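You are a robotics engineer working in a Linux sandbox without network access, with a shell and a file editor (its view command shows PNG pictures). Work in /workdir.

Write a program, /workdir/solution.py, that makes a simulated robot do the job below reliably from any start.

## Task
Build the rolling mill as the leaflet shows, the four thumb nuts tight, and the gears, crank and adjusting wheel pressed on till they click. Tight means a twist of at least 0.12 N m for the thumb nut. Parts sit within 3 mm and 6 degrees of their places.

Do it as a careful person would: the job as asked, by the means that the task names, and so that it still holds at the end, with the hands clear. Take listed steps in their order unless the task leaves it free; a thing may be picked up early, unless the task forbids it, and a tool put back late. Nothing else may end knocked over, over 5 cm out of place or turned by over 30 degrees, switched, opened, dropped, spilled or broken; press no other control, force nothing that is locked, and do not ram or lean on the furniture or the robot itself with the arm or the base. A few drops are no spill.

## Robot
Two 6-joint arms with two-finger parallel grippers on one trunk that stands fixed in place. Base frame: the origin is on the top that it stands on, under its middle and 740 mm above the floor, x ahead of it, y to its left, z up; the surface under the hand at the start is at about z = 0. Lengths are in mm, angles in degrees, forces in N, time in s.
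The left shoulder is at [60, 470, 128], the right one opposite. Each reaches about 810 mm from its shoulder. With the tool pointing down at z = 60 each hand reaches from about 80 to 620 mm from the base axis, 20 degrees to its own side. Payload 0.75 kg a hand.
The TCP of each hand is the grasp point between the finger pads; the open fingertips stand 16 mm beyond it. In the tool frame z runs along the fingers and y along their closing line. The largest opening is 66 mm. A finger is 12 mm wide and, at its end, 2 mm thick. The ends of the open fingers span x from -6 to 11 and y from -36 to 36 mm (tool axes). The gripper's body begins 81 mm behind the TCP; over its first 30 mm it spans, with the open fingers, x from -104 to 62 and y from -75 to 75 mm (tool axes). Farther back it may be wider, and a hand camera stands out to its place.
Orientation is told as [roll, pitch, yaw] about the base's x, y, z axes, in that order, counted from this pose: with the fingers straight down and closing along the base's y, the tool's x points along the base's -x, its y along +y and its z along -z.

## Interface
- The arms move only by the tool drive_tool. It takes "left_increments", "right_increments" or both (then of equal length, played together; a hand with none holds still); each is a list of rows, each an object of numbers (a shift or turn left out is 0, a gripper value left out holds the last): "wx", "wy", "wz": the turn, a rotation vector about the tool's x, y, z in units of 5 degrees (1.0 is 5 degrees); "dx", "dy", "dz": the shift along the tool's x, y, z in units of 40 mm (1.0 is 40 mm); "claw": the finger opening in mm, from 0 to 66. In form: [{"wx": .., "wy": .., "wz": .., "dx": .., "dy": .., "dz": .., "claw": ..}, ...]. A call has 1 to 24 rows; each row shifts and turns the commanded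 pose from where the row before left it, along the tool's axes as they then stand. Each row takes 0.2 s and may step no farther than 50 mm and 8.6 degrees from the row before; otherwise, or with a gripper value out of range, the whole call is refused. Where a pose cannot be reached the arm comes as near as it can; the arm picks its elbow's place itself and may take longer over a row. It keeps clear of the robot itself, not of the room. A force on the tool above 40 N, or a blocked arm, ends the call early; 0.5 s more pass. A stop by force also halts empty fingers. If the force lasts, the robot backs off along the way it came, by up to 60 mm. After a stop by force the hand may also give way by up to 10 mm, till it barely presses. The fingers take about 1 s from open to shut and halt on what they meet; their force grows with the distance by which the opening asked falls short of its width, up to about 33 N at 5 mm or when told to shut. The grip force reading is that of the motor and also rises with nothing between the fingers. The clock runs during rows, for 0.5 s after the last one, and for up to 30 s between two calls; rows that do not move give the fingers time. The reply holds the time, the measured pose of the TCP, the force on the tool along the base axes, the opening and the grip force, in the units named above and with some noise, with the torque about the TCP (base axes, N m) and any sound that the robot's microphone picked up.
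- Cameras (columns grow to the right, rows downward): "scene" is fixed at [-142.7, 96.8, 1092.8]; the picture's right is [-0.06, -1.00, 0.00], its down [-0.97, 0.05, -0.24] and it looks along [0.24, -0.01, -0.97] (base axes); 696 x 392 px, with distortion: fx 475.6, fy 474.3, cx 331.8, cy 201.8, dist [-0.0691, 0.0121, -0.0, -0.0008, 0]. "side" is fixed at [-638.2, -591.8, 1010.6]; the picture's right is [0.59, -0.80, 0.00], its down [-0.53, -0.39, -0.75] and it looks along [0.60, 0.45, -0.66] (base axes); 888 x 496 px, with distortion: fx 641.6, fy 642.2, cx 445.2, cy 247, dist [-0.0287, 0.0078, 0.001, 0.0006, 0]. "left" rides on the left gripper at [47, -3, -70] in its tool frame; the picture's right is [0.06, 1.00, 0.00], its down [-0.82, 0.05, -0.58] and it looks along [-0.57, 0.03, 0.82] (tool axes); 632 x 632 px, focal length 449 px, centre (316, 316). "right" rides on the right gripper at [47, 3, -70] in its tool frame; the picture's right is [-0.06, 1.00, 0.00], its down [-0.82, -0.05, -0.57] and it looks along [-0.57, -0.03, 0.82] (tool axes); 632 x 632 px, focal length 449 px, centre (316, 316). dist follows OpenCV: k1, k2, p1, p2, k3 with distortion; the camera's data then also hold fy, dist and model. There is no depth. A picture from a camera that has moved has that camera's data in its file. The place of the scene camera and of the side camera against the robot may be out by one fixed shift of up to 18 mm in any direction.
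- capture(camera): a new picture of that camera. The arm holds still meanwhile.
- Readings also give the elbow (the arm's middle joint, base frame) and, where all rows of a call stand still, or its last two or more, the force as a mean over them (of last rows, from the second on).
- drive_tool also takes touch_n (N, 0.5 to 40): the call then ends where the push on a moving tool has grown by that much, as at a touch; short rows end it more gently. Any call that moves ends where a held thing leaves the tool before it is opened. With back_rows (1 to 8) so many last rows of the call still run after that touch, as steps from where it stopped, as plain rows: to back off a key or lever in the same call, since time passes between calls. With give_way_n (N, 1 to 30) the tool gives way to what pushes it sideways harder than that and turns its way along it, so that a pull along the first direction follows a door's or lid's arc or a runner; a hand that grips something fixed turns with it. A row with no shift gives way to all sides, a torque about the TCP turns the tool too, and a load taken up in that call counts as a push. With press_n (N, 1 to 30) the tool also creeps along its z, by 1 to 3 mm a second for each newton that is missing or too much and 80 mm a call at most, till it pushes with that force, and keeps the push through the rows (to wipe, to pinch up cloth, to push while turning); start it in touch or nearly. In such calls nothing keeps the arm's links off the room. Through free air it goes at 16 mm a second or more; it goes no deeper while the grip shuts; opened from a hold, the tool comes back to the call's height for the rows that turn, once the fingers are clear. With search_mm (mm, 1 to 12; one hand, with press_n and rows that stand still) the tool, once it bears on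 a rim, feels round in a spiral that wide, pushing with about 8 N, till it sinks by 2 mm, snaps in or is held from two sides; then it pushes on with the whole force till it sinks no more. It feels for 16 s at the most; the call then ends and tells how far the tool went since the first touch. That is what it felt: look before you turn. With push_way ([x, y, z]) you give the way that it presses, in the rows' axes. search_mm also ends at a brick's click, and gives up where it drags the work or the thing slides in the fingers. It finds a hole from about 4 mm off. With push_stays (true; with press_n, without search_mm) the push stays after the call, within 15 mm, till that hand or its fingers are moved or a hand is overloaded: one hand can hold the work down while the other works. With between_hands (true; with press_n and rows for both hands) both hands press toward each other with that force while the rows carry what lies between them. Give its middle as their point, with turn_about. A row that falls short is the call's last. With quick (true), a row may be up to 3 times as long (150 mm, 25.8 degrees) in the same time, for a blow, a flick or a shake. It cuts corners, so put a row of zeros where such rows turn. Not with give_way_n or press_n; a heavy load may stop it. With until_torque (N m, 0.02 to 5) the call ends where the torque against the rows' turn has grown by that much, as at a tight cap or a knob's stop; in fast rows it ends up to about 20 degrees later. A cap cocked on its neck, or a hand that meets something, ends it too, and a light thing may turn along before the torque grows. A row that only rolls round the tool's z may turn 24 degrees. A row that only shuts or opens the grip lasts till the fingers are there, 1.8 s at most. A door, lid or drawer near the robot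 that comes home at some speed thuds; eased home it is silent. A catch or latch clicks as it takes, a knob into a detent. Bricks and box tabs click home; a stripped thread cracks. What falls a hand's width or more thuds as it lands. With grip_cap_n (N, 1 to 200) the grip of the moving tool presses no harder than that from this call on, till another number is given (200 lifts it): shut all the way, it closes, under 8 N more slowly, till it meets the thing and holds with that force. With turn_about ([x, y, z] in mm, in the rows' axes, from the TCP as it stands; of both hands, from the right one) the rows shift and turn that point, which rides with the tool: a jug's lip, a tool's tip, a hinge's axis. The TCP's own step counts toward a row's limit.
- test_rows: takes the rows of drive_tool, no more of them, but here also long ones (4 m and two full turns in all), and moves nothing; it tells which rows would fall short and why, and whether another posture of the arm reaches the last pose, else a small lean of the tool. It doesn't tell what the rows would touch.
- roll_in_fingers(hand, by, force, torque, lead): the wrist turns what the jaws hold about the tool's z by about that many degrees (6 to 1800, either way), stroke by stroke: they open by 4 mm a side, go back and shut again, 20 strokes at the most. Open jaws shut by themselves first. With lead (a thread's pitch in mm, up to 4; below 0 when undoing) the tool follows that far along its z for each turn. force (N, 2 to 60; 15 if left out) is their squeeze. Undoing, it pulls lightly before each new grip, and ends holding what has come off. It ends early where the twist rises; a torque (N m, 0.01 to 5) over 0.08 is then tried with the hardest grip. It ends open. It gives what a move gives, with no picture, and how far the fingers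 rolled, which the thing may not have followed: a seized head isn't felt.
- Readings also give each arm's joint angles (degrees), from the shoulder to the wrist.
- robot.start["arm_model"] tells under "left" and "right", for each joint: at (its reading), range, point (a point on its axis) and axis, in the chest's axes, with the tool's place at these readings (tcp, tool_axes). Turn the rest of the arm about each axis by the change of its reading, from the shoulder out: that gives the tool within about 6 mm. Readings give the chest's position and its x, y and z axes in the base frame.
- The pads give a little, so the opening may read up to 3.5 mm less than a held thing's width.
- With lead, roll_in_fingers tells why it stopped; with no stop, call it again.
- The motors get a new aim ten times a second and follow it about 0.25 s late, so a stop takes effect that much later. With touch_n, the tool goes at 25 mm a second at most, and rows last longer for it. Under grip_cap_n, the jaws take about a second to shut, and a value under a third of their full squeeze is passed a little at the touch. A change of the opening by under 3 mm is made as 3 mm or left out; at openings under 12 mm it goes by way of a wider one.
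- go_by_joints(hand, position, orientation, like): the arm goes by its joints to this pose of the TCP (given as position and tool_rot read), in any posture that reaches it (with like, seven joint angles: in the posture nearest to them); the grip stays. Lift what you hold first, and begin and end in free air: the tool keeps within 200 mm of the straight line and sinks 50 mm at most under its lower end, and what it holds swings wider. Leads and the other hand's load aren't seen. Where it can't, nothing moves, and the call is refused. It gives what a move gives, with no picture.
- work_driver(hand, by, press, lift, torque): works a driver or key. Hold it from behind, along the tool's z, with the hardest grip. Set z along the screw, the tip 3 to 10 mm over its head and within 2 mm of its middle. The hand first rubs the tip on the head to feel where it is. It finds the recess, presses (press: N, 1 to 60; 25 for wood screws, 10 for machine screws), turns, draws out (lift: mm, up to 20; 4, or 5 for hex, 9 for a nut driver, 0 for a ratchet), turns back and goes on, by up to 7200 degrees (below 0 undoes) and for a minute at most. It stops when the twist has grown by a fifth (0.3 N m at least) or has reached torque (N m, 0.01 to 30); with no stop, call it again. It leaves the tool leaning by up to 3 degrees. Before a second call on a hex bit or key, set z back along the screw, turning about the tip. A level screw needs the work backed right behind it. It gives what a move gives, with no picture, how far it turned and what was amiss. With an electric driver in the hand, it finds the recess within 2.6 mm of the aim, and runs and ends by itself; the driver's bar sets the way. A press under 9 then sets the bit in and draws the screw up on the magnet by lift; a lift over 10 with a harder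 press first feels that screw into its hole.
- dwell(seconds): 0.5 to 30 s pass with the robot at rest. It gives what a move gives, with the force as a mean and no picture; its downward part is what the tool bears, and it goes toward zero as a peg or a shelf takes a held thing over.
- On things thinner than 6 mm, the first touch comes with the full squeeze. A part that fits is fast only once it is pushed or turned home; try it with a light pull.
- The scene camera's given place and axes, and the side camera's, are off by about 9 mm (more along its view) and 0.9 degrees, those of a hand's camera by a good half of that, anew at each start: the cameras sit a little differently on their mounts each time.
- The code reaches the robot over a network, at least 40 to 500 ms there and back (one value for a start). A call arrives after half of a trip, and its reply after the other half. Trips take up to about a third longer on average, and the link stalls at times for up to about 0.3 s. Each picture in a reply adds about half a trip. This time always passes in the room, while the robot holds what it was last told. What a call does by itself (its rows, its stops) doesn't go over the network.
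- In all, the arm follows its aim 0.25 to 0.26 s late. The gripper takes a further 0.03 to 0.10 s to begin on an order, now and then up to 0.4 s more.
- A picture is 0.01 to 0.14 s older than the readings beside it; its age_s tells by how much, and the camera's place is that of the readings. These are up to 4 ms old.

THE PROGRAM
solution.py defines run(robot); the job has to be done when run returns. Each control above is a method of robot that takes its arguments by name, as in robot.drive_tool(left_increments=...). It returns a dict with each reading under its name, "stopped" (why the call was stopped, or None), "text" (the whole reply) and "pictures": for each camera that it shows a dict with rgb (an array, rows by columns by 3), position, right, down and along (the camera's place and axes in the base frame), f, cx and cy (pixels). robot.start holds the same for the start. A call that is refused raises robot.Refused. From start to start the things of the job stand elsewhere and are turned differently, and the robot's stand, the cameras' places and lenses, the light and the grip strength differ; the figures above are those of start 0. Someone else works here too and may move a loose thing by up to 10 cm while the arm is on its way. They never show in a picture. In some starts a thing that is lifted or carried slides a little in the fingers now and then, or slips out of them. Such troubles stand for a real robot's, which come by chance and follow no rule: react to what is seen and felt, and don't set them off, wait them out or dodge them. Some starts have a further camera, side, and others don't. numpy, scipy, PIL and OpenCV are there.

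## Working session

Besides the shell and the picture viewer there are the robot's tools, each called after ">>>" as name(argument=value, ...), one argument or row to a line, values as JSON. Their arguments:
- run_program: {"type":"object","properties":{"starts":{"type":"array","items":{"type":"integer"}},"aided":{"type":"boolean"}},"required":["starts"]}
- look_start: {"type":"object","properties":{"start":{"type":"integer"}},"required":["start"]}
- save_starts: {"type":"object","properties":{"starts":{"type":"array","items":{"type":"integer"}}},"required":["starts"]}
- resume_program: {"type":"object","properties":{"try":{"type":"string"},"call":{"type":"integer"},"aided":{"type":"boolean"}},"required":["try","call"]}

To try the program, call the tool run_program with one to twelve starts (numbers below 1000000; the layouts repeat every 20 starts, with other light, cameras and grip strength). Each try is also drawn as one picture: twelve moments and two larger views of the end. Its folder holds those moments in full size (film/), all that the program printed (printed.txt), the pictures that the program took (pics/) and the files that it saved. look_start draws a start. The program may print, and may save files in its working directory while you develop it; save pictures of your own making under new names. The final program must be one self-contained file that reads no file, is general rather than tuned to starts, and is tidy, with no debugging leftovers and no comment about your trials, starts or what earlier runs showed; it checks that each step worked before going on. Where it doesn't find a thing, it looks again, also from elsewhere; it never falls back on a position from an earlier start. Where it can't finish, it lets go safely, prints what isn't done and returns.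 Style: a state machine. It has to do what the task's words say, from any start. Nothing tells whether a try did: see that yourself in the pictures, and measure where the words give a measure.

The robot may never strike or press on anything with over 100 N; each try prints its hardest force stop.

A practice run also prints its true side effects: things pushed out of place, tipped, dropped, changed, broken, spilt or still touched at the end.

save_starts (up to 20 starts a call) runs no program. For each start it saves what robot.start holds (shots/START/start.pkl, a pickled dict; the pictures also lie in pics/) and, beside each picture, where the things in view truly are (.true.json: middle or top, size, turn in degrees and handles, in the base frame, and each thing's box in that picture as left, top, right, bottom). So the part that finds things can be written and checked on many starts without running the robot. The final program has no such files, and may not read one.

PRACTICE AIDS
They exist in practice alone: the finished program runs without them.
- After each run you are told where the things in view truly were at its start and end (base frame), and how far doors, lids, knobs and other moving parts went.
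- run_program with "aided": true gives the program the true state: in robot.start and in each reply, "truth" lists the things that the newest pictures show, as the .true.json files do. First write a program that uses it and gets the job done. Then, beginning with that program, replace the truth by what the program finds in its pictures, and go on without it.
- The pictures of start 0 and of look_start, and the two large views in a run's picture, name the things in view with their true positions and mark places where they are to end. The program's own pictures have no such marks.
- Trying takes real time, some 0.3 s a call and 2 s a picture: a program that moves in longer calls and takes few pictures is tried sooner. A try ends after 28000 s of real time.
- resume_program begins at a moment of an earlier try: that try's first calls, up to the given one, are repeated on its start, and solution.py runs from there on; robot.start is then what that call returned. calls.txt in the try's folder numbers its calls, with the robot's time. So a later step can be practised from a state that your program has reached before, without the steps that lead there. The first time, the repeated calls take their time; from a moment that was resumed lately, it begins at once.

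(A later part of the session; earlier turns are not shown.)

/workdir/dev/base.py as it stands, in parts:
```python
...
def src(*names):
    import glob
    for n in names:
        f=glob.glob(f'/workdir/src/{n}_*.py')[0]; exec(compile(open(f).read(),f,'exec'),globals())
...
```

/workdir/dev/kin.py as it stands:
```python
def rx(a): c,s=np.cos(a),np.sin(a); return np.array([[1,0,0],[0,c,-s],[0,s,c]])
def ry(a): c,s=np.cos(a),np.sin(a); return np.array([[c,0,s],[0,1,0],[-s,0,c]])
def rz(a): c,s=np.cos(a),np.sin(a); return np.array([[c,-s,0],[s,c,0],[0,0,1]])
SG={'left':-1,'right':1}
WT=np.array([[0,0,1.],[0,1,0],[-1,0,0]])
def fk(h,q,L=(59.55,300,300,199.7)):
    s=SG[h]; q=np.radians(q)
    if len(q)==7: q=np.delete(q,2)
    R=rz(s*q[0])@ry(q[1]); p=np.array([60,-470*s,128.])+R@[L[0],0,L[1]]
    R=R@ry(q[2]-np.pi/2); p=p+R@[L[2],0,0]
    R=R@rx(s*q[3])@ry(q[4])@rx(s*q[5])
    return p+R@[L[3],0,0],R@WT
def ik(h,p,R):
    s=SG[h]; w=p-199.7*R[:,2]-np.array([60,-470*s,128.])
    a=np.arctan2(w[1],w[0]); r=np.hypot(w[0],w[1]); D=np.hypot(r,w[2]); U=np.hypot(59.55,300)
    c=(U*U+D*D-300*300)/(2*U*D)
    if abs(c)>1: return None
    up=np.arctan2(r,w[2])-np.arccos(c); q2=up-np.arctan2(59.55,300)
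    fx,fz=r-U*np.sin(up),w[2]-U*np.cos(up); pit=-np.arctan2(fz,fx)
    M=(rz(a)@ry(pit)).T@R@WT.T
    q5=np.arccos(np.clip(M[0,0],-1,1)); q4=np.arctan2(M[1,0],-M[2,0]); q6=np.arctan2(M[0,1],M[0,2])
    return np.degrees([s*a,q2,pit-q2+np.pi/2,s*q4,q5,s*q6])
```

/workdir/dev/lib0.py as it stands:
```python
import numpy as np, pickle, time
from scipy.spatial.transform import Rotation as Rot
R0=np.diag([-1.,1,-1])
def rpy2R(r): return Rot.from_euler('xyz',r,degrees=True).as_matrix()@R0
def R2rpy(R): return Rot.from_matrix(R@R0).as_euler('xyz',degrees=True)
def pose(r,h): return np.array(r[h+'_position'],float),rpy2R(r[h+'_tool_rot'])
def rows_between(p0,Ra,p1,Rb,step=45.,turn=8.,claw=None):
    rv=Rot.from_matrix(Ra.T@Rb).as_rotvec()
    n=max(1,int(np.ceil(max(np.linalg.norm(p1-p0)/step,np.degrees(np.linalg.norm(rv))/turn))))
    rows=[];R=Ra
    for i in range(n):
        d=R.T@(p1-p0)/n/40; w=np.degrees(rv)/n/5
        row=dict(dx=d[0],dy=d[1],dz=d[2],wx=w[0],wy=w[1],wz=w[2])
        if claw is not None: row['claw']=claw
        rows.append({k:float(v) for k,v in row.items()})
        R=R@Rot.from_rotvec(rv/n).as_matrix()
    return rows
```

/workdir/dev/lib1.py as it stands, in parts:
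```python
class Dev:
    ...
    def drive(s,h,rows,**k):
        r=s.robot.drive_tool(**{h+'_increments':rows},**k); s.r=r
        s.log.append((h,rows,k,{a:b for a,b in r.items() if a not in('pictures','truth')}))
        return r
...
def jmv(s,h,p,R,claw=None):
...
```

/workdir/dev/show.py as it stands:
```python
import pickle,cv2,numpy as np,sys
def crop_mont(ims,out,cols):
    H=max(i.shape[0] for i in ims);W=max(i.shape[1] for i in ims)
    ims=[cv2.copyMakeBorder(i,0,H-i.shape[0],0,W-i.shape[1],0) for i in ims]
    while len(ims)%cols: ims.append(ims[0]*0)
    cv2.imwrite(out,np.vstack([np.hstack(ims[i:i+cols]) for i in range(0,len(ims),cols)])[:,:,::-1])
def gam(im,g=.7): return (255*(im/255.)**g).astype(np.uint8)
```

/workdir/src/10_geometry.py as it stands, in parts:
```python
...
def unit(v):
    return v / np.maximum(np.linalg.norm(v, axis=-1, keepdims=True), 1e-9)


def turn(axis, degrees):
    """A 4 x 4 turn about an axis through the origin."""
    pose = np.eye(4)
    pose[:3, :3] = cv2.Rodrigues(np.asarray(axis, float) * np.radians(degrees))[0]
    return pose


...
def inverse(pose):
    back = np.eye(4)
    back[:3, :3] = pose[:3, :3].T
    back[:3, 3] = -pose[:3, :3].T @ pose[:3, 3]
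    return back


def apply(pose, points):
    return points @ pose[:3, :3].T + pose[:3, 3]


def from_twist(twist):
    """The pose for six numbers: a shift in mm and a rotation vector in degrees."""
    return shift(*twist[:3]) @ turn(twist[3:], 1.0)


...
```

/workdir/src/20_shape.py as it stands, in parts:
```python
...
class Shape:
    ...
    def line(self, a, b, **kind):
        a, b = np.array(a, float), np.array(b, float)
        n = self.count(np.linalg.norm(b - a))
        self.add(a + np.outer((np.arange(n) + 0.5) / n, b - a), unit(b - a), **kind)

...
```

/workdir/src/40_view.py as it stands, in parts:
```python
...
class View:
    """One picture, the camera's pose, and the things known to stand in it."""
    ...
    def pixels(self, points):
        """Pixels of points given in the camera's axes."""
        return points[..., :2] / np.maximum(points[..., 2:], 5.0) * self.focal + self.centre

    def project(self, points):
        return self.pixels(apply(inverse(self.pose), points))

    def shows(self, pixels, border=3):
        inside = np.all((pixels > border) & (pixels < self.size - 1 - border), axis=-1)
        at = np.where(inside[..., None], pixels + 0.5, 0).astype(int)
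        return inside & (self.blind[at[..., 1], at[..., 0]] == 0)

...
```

View /workdir/pics/a.png

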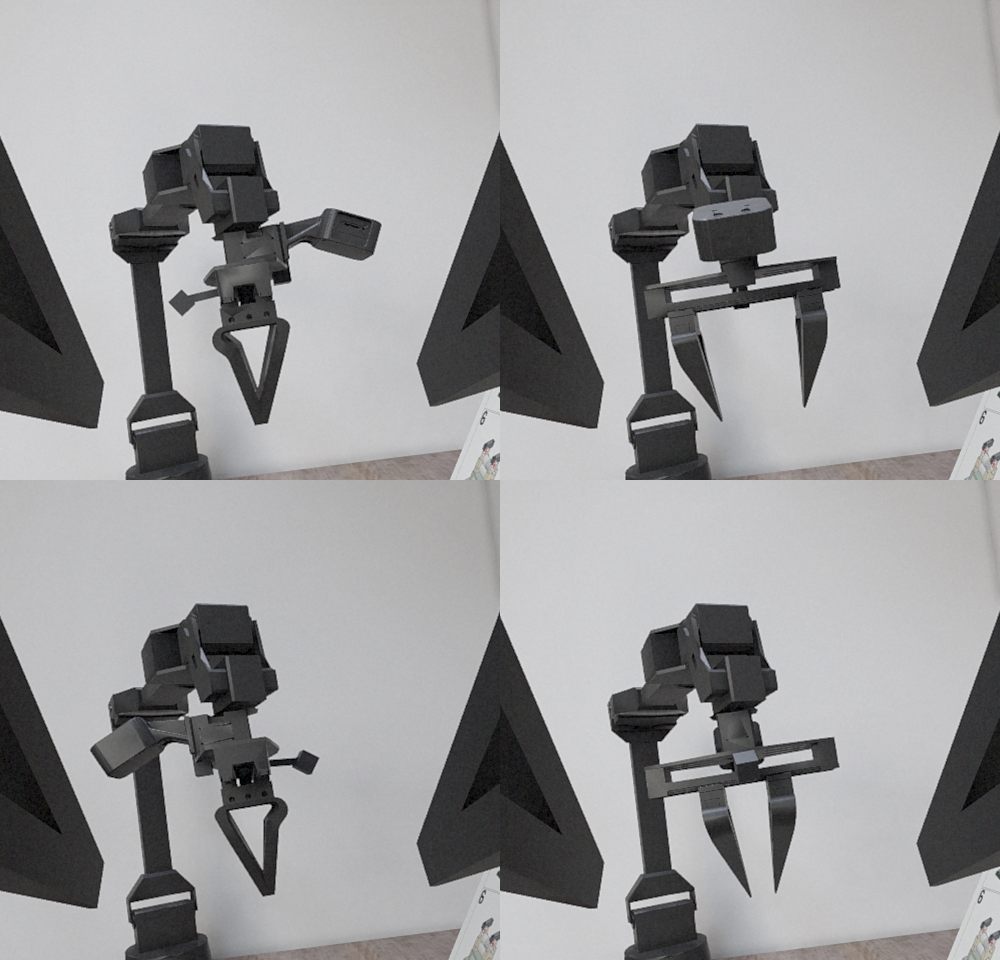

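```bash
cd /workdir; cat dev/lib0.py dev/kin.py dev/lib1.py > solution.py; cat >> solution.py <<'EOF'
def run(robot):
  d=Dev(robot); out=[]
  try:
    h='right';p=np.array([170,-30,190.]);R=rpy2R([0,0,90])
    d.jmv(h,[220,-250,260],[0,0,60]); d.jmv(h,p,R)
    def step(p,tag,wait=0,**k):
        rows=rows_between(*d.cmd[h],p,R)+[{}]*wait; r=d.drive(h,rows,**k); d.cmd[h]=(p.copy(),R)
        out.append((tag,p.copy(),r))
    for ax in(0,1,2):
        for k in range(30): p[ax]+=.4; step(p,ax)
        for k in range(30): p[ax]-=.4; step(p,ax)
    for k in range(30): p[2]-=2; p[1]-=3; step(p,3)
  finally: pickle.dump(out,open('lag.pkl','wb'))
EOF
cat > /tmp/t.py <<'EOF'
exec(open('dev/lib0.py').read());exec(open('dev/kin.py').read())
import cv2,glob
O=pickle.load(open(sorted(glob.glob('runs/*/lag.pkl'))[-1],'rb'));h='right'
C=np.array([o[1] for o in O]);M=np.array([o[2][h+'_position'] for o in O]);Q=np.array([np.delete(o[2][h+'_joint angles'],2) for o in O]);QC=np.array([ik(h,c,rpy2R([0,0,90])) for c in C])
im=np.full((1000,1300,3),255,np.uint8)
def pl(y,y0,s,c):
    for i,v in enumerate(y): cv2.circle(im,(10+6*i,int(y0-v*s)),2,c,-1)
for k in range(3):
    pl((C[:,k]-C[0,k])[:180],110+k*150,7,(0,0,255)); pl((M[:,k]-C[0,k])[:180],110+k*150,7,(0,0,0))
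for k in range(6):
    cv2.line(im,(0,560+k*80),(1300,560+k*80),(200,200,200)); pl(Q[:,k]-QC[:,k],560+k*80,35,(255,0,0))
cv2.imwrite('pics/a.png',im)
EOF
```

```text
(no output)
```

>>> run_program(
  starts=[8],
  aided=true,
)

```text
start 8: the program ran to its end; ended at 184 s after 214 calls; force stops 0; side effects: none; picture: runs/007_start8/film.png
truly, at the start (base frame, mm): mill frame middle [173.0, 8.0, 73.0], turned -94.0 degrees; bottom bearing middle [84.0, 275.0, 16.0], turned -80.0 degrees; bottom bearing middle [168.0, 291.0, 16.0], turned -80.0 degrees; spacer bearing middle [94.0, 224.0, 23.0], turned -80.0 degrees; spacer bearing middle [177.0, 240.0, 23.0], turned -80.0 degrees; pressure block middle [103.0, 173.0, 17.0], turned -80.0 degrees; pressure block middle [187.0, 189.0, 17.0], turned -80.0 degrees; plain roller middle [216.0, -234.0, 22.0], turned 3.0 degrees; grooved roller middle [280.0, -222.0, 22.0], turned 3.0 degrees; yoke middle [257.0, 254.0, 22.0], turned -80.0 degrees; thumb nut middle [29.0, -160.0, 13.0], turned -87.0 degrees; thumb nut middle [31.0, -212.0, 13.0], turned -87.0 degrees; thumb nut middle [34.0, -264.0, 13.0], turned -87.0 degrees; thumb nut middle [37.0, -316.0, 13.0], turned -87.0 degrees; gear middle [145.0, -158.0, 13.0], turned -87.0 degrees; gear middle [148.0, -224.0, 13.0], turned -87.0 degrees
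truly, at the end (base frame, mm): mill frame middle [173.0, 8.0, 73.0], turned -94.0 degrees; bottom bearing middle [84.0, 275.0, 16.0], turned -80.0 degrees; bottom bearing middle [168.0, 291.0, 16.0], turned -80.0 degrees; spacer bearing middle [94.0, 224.0, 23.0], turned -80.0 degrees; spacer bearing middle [177.0, 240.0, 23.0], turned -80.0 degrees; pressure block middle [103.0, 173.0, 17.0], turned -80.0 degrees; pressure block middle [187.0, 189.0, 17.0], turned -80.0 degrees; plain roller middle [216.0, -234.0, 22.0], turned 3.0 degrees; grooved roller middle [280.0, -222.0, 22.0], turned 3.0 degrees; yoke middle [257.0, 254.0, 22.0], turned -80.0 degrees; thumb nut middle [29.0, -160.0, 13.0], turned -87.0 degrees; thumb nut middle [31.0, -212.0, 13.0], turned -87.0 degrees; thumb nut middle [34.0, -264.0, 13.0], turned -87.0 degrees; thumb nut middle [37.0, -316.0, 13.0], turned -87.0 degrees; gear middle [145.0, -158.0, 13.0], turned -87.0 degrees; gear middle [148.0, -224.0, 13.0], turned -87.0 degrees
right [ 220. -250.  260.] [ 0.  0. 60.] -> [221.9, -249.9, 261.1] [-0.3, -0.4, 59.3] [0.5, 1.2, 1.0] None 2.8
right [170. -30. 190.] [ 0.  0. 90.] -> [171.7, -31.8, 186.8] [-0.5, 1.0, 89.5] [-0.9, -6.5, -1.9] None 5.2
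```

```bash
cd /workdir; python3 /tmp/t.py
```

```text
(no output)
```

View /workdir/pics/a.png

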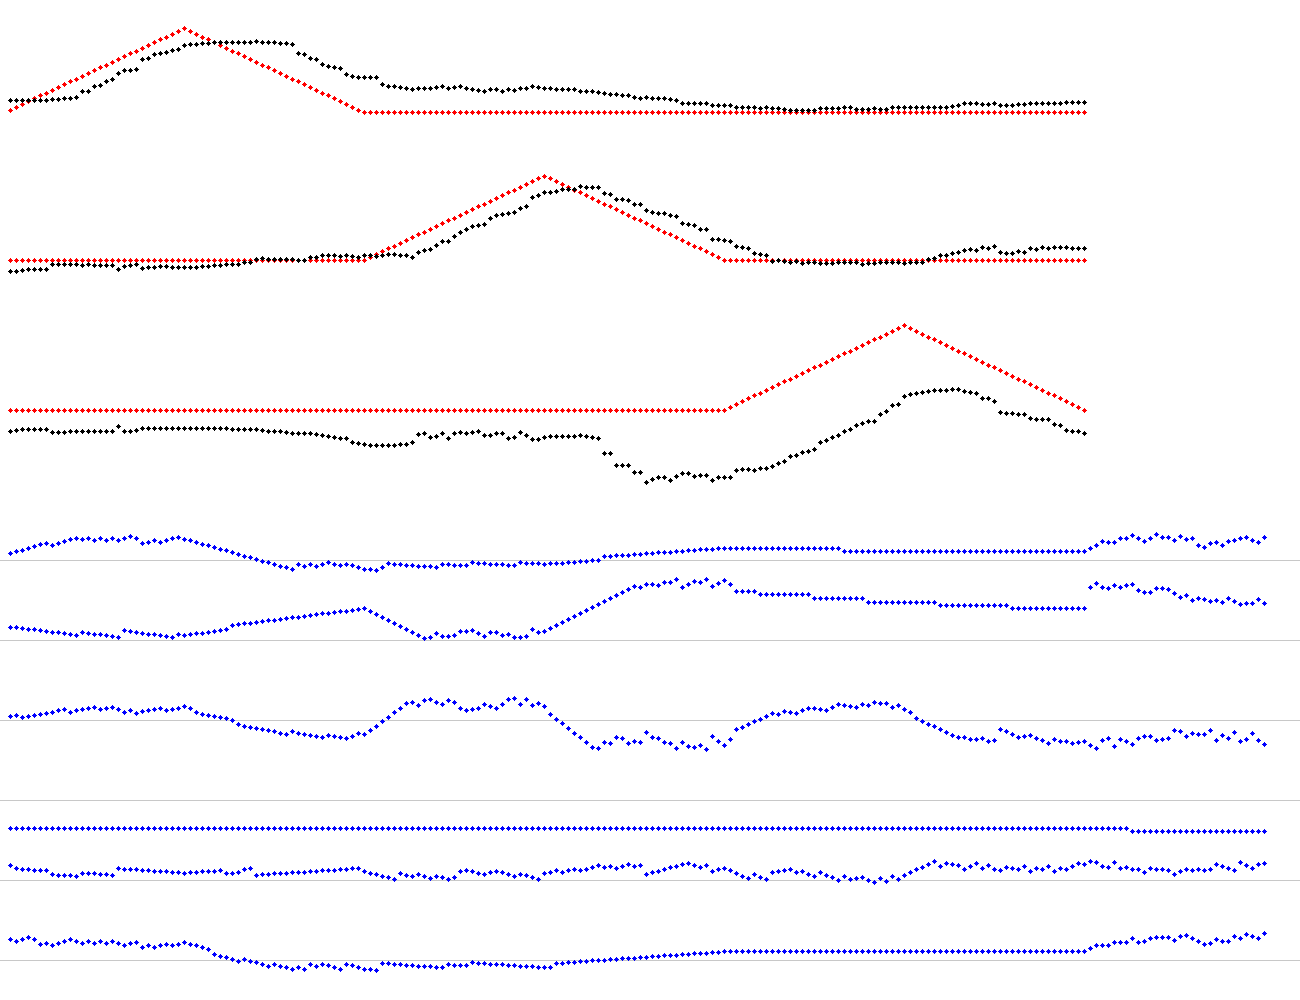

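```bash
cd /workdir; cat > /tmp/t.py <<'EOF'
exec(open('/workdir/dev/base.py').read()); src('10','20','40')
S=[s for s in pickle.load(open('runs/004_start8/data.pkl','rb'))['shots'] if s['tag'].startswith('claw')]
x=pickle.load(open('runs/005_start8/kinfit.pkl','rb'))
def mount(h):
    y=x[7:25] if h=='right' else x[25:43]; s=1 if h=='right' else -1
    M=np.eye(4);M[:3,:3]=[[0,-.818,-.5752],[1,0,0],[0,-.5752,.818]];M[:3,3]=47,0,-70
    M=turn(Z,3.43*s)@M; M[:3,3]+=y[6:9]; M[:3,:3]=turn(y[9:12],1)[:3,:3]@M[:3,:3]; return M
ims=[]
for k in (0,3,6,9):
    s=S[k];h=s['cam'];v=View(s['pic'],mount(h));w=s['read'][h+'_grip_width']
    for sg in(-1,1) if k in(0,6) else ():
        sc=5;g=np.stack(np.meshgrid(np.arange(-30,30,1/sc),np.arange(-50,22,1/sc)),-1);P=np.dstack([g[...,0],np.full(g.shape[:2],sg*w/2),g[...,1]]).reshape(-1,3)
        im=gam(cv2.remap(v.rgb,v.project(P).reshape(g.shape).astype(np.float32),None,cv2.INTER_CUBIC),.4)
        for a in range(-30,30,10):
            for b in range(-50,22,10): cv2.circle(im,((a+30)*sc,(b+50)*sc),2 if a==0 or b==0 else 1,(255,0,255),-1)
        ims.append(im)
top=np.hstack(ims); bot=np.hstack([cv2.resize(gam(S[k]['pic']['rgb'][::-1,::-1],.4),(600,600)) for k in(3,7)])
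cv2.imwrite('pics/a.png',np.vstack([top,bot])[:,:,::-1])
EOF
python3 /tmp/t.py
```

```text
(no output)
```

View /workdir/pics/a.png

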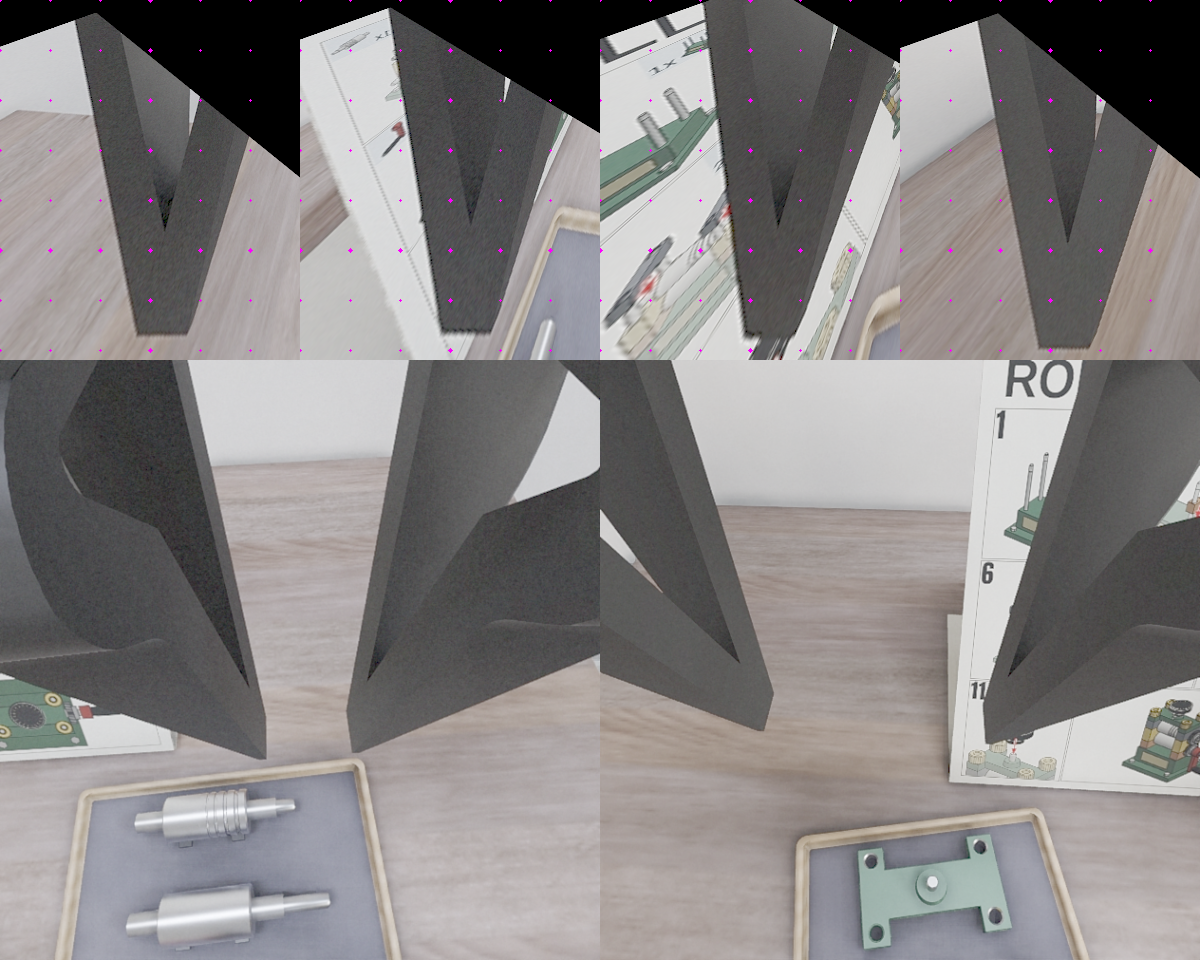

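```bash
cd /workdir; cat > /tmp/t.py <<'EOF'
exec(open('/workdir/dev/base.py').read()); src('10','20','40')
from scipy.optimize import least_squares
S=[s for s in pickle.load(open('runs/004_start8/data.pkl','rb'))['shots'] if s['tag'].startswith('claw')]
x=pickle.load(open('runs/005_start8/kinfit.pkl','rb'))
def mount(h):
    y=x[7:25] if h=='right' else x[25:43]; s=1 if h=='right' else -1
    M=np.eye(4);M[:3,:3]=[[0,-.818,-.5752],[1,0,0],[0,-.5752,.818]];M[:3,3]=47,0,-70
    M=turn(Z,3.43*s)@M; M[:3,3]+=y[6:9]; M[:3,:3]=turn(y[9:12],1)[:3,:3]@M[:3,:3]; return M
VS=[(View(s['pic'],mount(s['cam'])),s['read'][s['cam']+'_grip_width'],s['cam']) for s in S]
def segs(p,w):
    x0,x1,zt,xa,ya,xb,yb,yt,x2,y2=p
    out=[]
    for sg in(-1,1):
        f=lambda x,y,z:np.array([x,sg*(w/2+y),z])
        out+=[(f(x0,yt,zt),f(xa,ya,-44),.03,1),(f(x0,yt,zt),f(x1,yt,zt),.15,.85),(f(x2,yt+y2,zt),f(xb,yb,-14),.08,1)]
    return out
p=np.array([-2.5,7.5,16.5,-14,0,15,9,0,7.5,1.]);c=np.zeros(12);p0=p.copy()
def pts(p,c,v,w,h):
    cam=v.pose@from_twist(c[:6] if h=='left' else c[6:]);U=[];N=[]
    for a,b,t0,t1 in segs(p,w):
        u=v.pixels(apply(inverse(cam),a+np.linspace(t0,t1,14)[:,None]*(b-a)));U.append(u);N.append(np.tile(unit(u[-1]-u[0])[::-1]*[1,-1],(14,1)))
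    return np.vstack(U),np.vstack(N)
for reach in(30,20,12,8,5,3,3):
    M=[]
    for v,w,h in VS:
        U,N=pts(p,c,v,w,h);g=cv2.GaussianBlur(np.log(v.rgb.mean(2).astype(np.float32)+5),(0,0),.8)
        o=np.arange(-reach,reach+.1,.25);L=cv2.remap(g,(U[:,None]+o[None,:,None]*N[:,None]).astype(np.float32),None,cv2.INTER_LINEAR,borderMode=cv2.BORDER_REPLICATE)
        G=abs(L[:,4:]-L[:,:-4])*(np.minimum(L[:,4:],L[:,:-4])<np.log(90));k=G.argmax(1);M.append((U+o[2:-2][k][:,None]*N,N,(G.max(1)>.15)*v.shows(U)))
    def res(z):
        return np.r_[np.concatenate([((pts(z[:10],z[10:],*a)[0]-m[0])*m[1]).sum(1)*m[2] for a,m in zip(VS,M)]),z[10:]/np.tile([1,1,1,.3,.3,.3],2),(z[:10]-p0)/8]
    r=least_squares(res,np.r_[p,c],loss='cauchy',f_scale=max(.5,reach/6));p=r.x[:10];c=r.x[10:]
print(p,c,np.median(abs(r.fun)))
ims=[]
for k in(0,2,3,4,7,9):
    v,w,h=VS[k];im=gam(v.rgb,.5).copy()
    for u in pts(p,c,v,w,h)[0]: cv2.circle(im,tuple(np.round(u).astype(int)),1,(255,0,255),-1)
    ims.append(im[160:560,100:540][::-1,::-1])
crop_mont(ims,'pics/a.png',3)
EOF
python3 /tmp/t.py
```

```text
[ -1.1    7.59  17.61 -23.6    6.23  15.02  15.83  -0.1    8.7    2.03] [ 0.07  0.19 -1.18  0.11  0.16  0.15  0.59 -1.65  0.17 -0.1  -0.49  0.33] 0.2344039936954801
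```

View /workdir/pics/a.png

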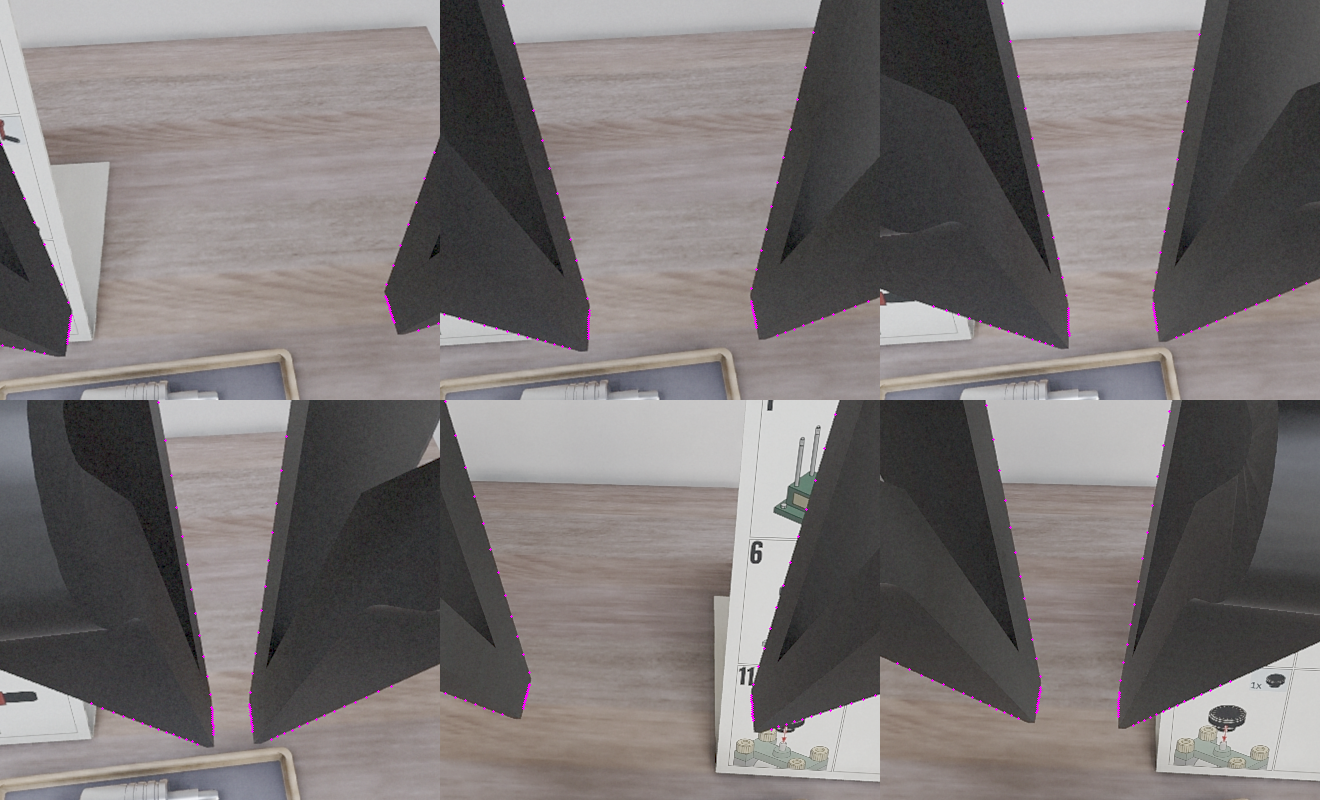

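```bash
cd /workdir; ls -la . src dev runs; cat src/10_geometry.py src/20_shape.py src/40_view.py
```

```text
.:
total 40
drwxr-xr-x  8 agent agent 4096 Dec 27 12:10 .
drwxr-xr-x 22 root  root  4096 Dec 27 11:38 ..
drwxr-xr-x  2 agent agent 4096 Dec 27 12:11 dev
drwxr-xr-x  2 agent agent 4096 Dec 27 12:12 pics
drwxr-xr-x  8 agent agent 4096 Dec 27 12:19 runs
drwxr-xr-x 22 agent agent 4096 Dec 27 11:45 shots
-rw-r--r--  1 agent agent 5108 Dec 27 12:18 solution.py
drwxr-xr-x  2 agent agent 4096 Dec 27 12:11 src
drwxr-xr-x  3 agent agent 4096 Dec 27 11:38 start0

dev:
total 44
drwxr-xr-x 2 agent agent 4096 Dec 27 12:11 .
drwxr-xr-x 8 agent agent 4096 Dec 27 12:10 ..
-rw-r--r-- 1 agent agent 1206 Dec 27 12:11 base.py
-rw-r--r-- 1 agent agent  530 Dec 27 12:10 geo0.py
-rw-r--r-- 1 agent agent 2674 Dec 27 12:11 geo1.py
-rw-r--r-- 1 agent agent 1145 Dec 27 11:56 kin.py
-rw-r--r-- 1 agent agent  849 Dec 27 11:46 lib0.py
-rw-r--r-- 1 agent agent 2569 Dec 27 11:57 lib1.py
-rw-r--r-- 1 agent agent  687 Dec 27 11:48 mont.py
-rw-r--r-- 1 agent agent 3921 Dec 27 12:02 sfm.py
-rw-r--r-- 1 agent agent  414 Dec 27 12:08 show.py

runs:
total 32
drwxr-xr-x 8 agent agent 4096 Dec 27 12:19 .
drwxr-xr-x 8 agent agent 4096 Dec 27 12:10 ..
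drwxr-xr-x 3 agent agent 4096 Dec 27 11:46 002_start3
drwxr-xr-x 4 agent agent 4096 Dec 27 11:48 003_start0
drwxr-xr-x 4 agent agent 4096 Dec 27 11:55 004_start8
drwxr-xr-x 4 agent agent 4096 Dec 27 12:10 005_start8
drwxr-xr-x 4 agent agent 4096 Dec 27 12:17 006_start8
drwxr-xr-x 4 agent agent 4096 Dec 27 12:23 007_start8

src:
total 28
drwxr-xr-x 2 agent agent 4096 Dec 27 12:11 .
drwxr-xr-x 8 agent agent 4096 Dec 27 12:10 ..
-rw-r--r-- 1 agent agent 1695 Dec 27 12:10 10_geometry.py
-rw-r--r-- 1 agent agent 5326 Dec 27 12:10 20_shape.py
-rw-r--r-- 1 agent agent 5896 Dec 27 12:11 40_view.py
# ---------------------------------------------------------------- geometry

X, Y, Z = np.eye(3)


def unit(v):
    return v / np.maximum(np.linalg.norm(v, axis=-1, keepdims=True), 1e-9)


def turn(axis, degrees):
    """A 4 x 4 turn about an axis through the origin."""
    pose = np.eye(4)
    pose[:3, :3] = cv2.Rodrigues(np.asarray(axis, float) * np.radians(degrees))[0]
    return pose


def shift(x=0.0, y=0.0, z=0.0):
    pose = np.eye(4)
    pose[:3, 3] = x, y, z
    return pose


def inverse(pose):
    back = np.eye(4)
    back[:3, :3] = pose[:3, :3].T
    back[:3, 3] = -pose[:3, :3].T @ pose[:3, 3]
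    return back


def apply(pose, points):
    return points @ pose[:3, :3].T + pose[:3, 3]


def from_twist(twist):
    """The pose for six numbers: a shift in mm and a rotation vector in degrees."""
    return shift(*twist[:3]) @ turn(twist[3:], 1.0)


def to_twist(pose):
    return np.r_[pose[:3, 3], Rotation.from_matrix(pose[:3, :3]).as_rotvec(degrees=True)]


def apart(a, b):
    """Distance and angle between two poses."""
    twist = to_twist(inverse(a) @ b)
    return np.linalg.norm(twist[:3]), np.linalg.norm(twist[3:])


def heading(pose):
    return np.degrees(np.arctan2(pose[1, 0], pose[0, 0]))


def wrapped(degrees, period=360.0):
    return (degrees + period / 2) % period - period / 2


def spread(*sigmas):
    return np.diag(np.square(np.array(sigmas, float)))


def carried(pose):
    """Takes a small twist in the axes of `pose` to the same motion in its parent's axes."""
    rot = pose[:3, :3]
    return np.block([[rot, np.radians(np.cross(pose[:3, 3], rot.T).T)], [np.zeros((3, 3)), rot]])


def raised(pose, height):
    return shift(z=height) @ pose


# ---------------------------------------------------------------- shapes

class Shape:
    """A thing as the camera finds it: points along its edges, and solids that hide what lies behind."""

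    def __init__(self, spacing=1.5):
        self.spacing = spacing
        self.runs = []
        self.boxes = []
        self.rods = []

    def count(self, length):
        return max(2, int(length / self.spacing))

    def add(self, points, along, outward=(0, 0, 0), radius=0.0, side=0, weight=1.0):
        n = len(points)
        self.runs.append(np.column_stack([
            points, np.broadcast_to(along, (n, 3)), np.broadcast_to(outward, (n, 3)),
            np.tile([radius, side, weight, len(self.runs)], (n, 1))]))

    def line(self, a, b, **kind):
        a, b = np.array(a, float), np.array(b, float)
        n = self.count(np.linalg.norm(b - a))
        self.add(a + np.outer((np.arange(n) + 0.5) / n, b - a), unit(b - a), **kind)

    def loop(self, corners, **kind):
        for a, b in zip(corners, corners[1:] + corners[:1]):
            self.line(a, b, **kind)

    def ring(self, axis, centre, radius, arc=(0, 360), **kind):
        u, v = np.eye(3)[(axis + 1) % 3], np.eye(3)[(axis + 2) % 3]
        pieces = max(1, round((arc[1] - arc[0]) / 90))
        ends = np.radians(np.linspace(*arc, pieces + 1))
        for first, last in zip(ends, ends[1:]):
            n = self.count(1.3 * radius * (last - first)) + 1
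            angle = (first + (last - first) * (np.arange(n) + 0.5) / n)[:, None]
            self.add(centre + radius * (np.cos(angle) * u + np.sin(angle) * v),
                     np.cos(angle) * v - np.sin(angle) * u, **kind)

    def solid(self, low, high, inset=0.3):
        self.boxes.append((np.array(low, float) + inset, np.array(high, float) - inset))

    def box(self, low, high, rounding=0.0, foot=0.5, weight=1.0):
        """A block with its twelve edges; `foot` weighs those that it stands on."""
        self.solid(low, high, 0.3 + 0.35 * rounding)
        core = np.array([np.add(low, rounding), np.subtract(high, rounding)])
        for axis, first, second in itertools.product(range(3), (0, 1), (0, 1)):
            ends, outward = core.copy(), np.zeros(3)
            for other, end in (((axis + 1) % 3, first), ((axis + 2) % 3, second)):
                ends[:, other] = core[end, other]
                outward[other] = 2 * end - 1
            share = foot if outward[2] < 0 else 1.0
            if share:
                self.line(*ends, outward=unit(outward), radius=rounding, weight=weight * share)

    def rod(self, axis, start, length, radius, rims=(1.0, 1.0), weight=1.0):
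        """A cylinder with its two flanks and, as `rims` weighs them, its two rims."""
        start = np.array(start, float)
        end = start + length * np.eye(3)[axis]
        self.rods.append((axis, start, length, radius))
        for side in (-1, 1) if weight else ():
            self.line(start, end, radius=radius, side=side, weight=weight)
        for centre, share in zip((start, end), rims):
            if share:
                self.ring(axis, centre, radius, weight=share)

    def table(self):
        return np.vstack(self.runs)

    def outline(self, eye):
        """Where the edges lie as seen from `eye`: points, directions, and which of them face it."""
        points, along, outward = self.table[:, 0:3], self.table[:, 3:6], self.table[:, 6:9]
        radius, side = self.table[:, 9:10], self.table[:, 10:11]
        sight = eye - points
        sight -= along * np.sum(sight * along, axis=1, keepdims=True)
        sine = np.minimum(radius / np.maximum(np.linalg.norm(sight, axis=1, keepdims=True), 1e-6), 1)
        sight = unit(sight)
        across = np.cross(along, sight)
        lean = np.sum(across * outward, axis=1, keepdims=True)
        across = across * np.where(side, side, np.sign(lean)) * np.sqrt(1 - sine ** 2) + sight * sine
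        grazed = (side != 0) | (np.abs(lean) > 0.707)
        facing = grazed[:, 0] | (np.sum(sight * outward, axis=1) >= 0)
        return points + radius * np.where(grazed, across, outward), along, facing

    def hides(self, points, eye):
        """Which of the points this thing's solids keep from `eye`."""
        way = eye - points + 1e-7
        first = 0.5 / np.linalg.norm(way, axis=1)
        hidden = np.zeros(len(points), bool)
        for low, high in self.boxes:
            a, b = (low - points) / way, (high - points) / way
            hidden |= np.maximum(np.minimum(a, b).max(1), first) < np.minimum(np.maximum(a, b).min(1), 1)
        for axis, start, length, radius in self.rods:
            others = [(axis + 1) % 3, (axis + 2) % 3]
            offset, flat = (points - start)[:, others], way[:, others]
            square = np.sum(flat ** 2, axis=1)
            middle = -np.sum(offset * flat, axis=1) / square
            depth = middle ** 2 - (np.sum(offset ** 2, axis=1) - (radius - 0.25) ** 2) / square
            half = np.sqrt(np.maximum(depth, 0))
            a = (start[axis] + 0.25 - points[:, axis]) / way[:, axis]
            b = a + (length - 0.5) / way[:, axis]
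            hidden |= (np.maximum.reduce([middle - half, np.minimum(a, b), first])
                       < np.minimum(np.minimum(middle + half, np.maximum(a, b)), 1))
        return hidden


# ---------------------------------------------------------------- fitting shapes to pictures

@dataclasses.dataclass
class Fit:
    """A shape's pose in one picture, how well its edges were met, and what they tell about it."""
    pose: np.ndarray
    score: float = 0.0
    seen: float = 0.0
    information: np.ndarray = None
    pull: np.ndarray = None


class View:
    """One picture, the camera's pose, and the things known to stand in it."""

    def __init__(self, picture, pose):
        self.rgb = picture["rgb"]
        self.pose = pose
        self.focal = picture["f"]
        self.centre = np.array([picture["cx"], picture["cy"]]) - 0.5
        self.size = np.array(self.rgb.shape[1::-1])
        self.blind = np.zeros(self.rgb.shape[:2], np.uint8)
        self.standing = []
        image = cv2.GaussianBlur(np.sqrt(self.rgb.astype(np.float32) + 10), (0, 0), 0.7)
        self.slope = [cv2.Scharr(image, cv2.CV_32F, *way) for way in ((1, 0), (0, 1))]
        grain = np.percentile(np.sum(self.slope[0][::3, ::3] ** 2 + self.slope[1][::3, ::3] ** 2, axis=2), 40)
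        self.slope = [s / (np.sqrt(grain) + 0.7) for s in self.slope]

    def pixels(self, points):
        """Pixels of points given in the camera's axes."""
        return points[..., :2] / np.maximum(points[..., 2:], 5.0) * self.focal + self.centre

    def project(self, points):
        return self.pixels(apply(inverse(self.pose), points))

    def shows(self, pixels, border=3):
        inside = np.all((pixels > border) & (pixels < self.size - 1 - border), axis=-1)
        at = np.where(inside[..., None], pixels + 0.5, 0).astype(int)
        return inside & (self.blind[at[..., 1], at[..., 0]] == 0)

    def visible(self, shape, pose):
        """The edge points of a shape that this picture shows: points, directions, rows of its table."""
        eye = inverse(pose) @ self.pose[:, 3]
        points, along, facing = shape.outline(eye[:3])
        rows = np.flatnonzero(facing & self.shows(self.project(apply(pose, points))))
        rows = rows[~shape.hides(points[rows], eye[:3])]
        for other, other_pose in self.standing:
            back = inverse(other_pose)
            rows = rows[~other.hides(apply(back @ pose, points[rows]), (back @ self.pose)[:3, 3])]
        return points[rows], along[rows], rows

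    def linearise(self, pose, points, along):
        """Pixels of edge points, the edges' normals there, and how a twist of the pose moves them."""
        local = inverse(self.pose) @ pose
        placed = apply(local, points)
        pixels = self.pixels(placed)
        run = self.pixels(placed + 0.1 * along @ local[:3, :3].T) - pixels
        normals = unit(run[:, ::-1] * [1, -1])
        depth = np.maximum(placed[:, 2:], 5.0)
        outward = -np.sum(normals * (pixels - self.centre), axis=1, keepdims=True)
        rate = np.hstack([normals * self.focal, outward]) / depth @ local[:3, :3]
        return pixels, normals, np.hstack([rate, np.radians(np.cross(points, rate))]), np.linalg.norm(run, axis=1) * 10

    def edges(self, pixels, normals, reach):
        """Along each normal: the offsets at which the picture has an edge of that direction, and its clarity."""
        offsets = np.arange(-np.ceil(reach) - 1, np.ceil(reach) + 1.5, 0.5)
        line = pixels[:, None] + offsets[None, :, None] * normals[:, None]
        tangent = (normals[:, ::-1] * [1, -1])[:, None]
        gx, gy = (sum(cv2.remap(s, (line + k * tangent).astype(np.float32), None, cv2.INTER_LINEAR,
                                borderMode=cv2.BORDER_REPLICATE) for k in (-1.2, 0, 1.2)) / 3 for s in self.slope)
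        nx, ny = normals[:, 0, None, None], normals[:, 1, None, None]
        height = np.linalg.norm(gx * nx + gy * ny, axis=2)
        skew = np.linalg.norm(gx * ny - gy * nx, axis=2)[:, 1:-1]
        before, here, after = height[:, :-2], height[:, 1:-1], height[:, 2:]
        peak = (here >= before) & (here > after) & self.shows(line[:, 1:-1], 1)
        fine = 0.25 * (before - after) / np.minimum(before - 2 * here + after, -1e-6)
        clarity = np.maximum(here - 1.5 * skew, 0) ** 2
        return offsets[1:-1] + np.clip(fine, -0.5, 0.5), np.where(peak, clarity / (clarity + 4.0), 0)

    def match(self, pixels, normals, blur):
        """The likeliest edge near each point: its offset, and the trust that it earns."""
        offsets, clarity = self.edges(pixels, normals, 2.5 * blur)
        likely = clarity ** 2 * np.exp(-0.5 * (offsets / blur) ** 2)
        total = likely.sum(axis=1)
        return np.sum(likely * offsets, axis=1) / (total + 1e-9), total / (total + 0.15)

    def fit(self, shape, prior, doubt, start=None, blurs=(4, 3, 2, 1.5, 1, 1, 0.8)):
        """Draws a shape onto the picture's edges, held to `prior` with the covariance `doubt`."""
        pose = prior if start is None else start
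        stiffness = np.linalg.inv(doubt)
        for step, blur in enumerate(blurs):
            if step % 2 == 0:
                points, along, rows = self.visible(shape, pose)
                if len(rows) < 8:
                    return Fit(pose)
            pixels, normals, rates, stretch = self.linearise(pose, points, along)
            offsets, trust = self.match(pixels, normals, blur)
            length = shape.table[rows, 11] * np.minimum(stretch * shape.spacing, 5.0)
            runs = shape.table[rows, 12].astype(int)
            weights = length * trust
            weights = weights / (15.0 + np.bincount(runs, weights)[runs]) / (0.4 * blur) ** 2
            information = rates.T @ (rates * weights[:, None])
            pull = rates.T @ (weights * offsets)
            twist = np.linalg.solve(information + stiffness, pull - stiffness @ to_twist(inverse(prior) @ pose))
            pose = pose @ from_twist(twist)
        return Fit(pose, np.sum(length * trust) / np.sum(length), np.sum(length), information, pull - information @ twist)
```

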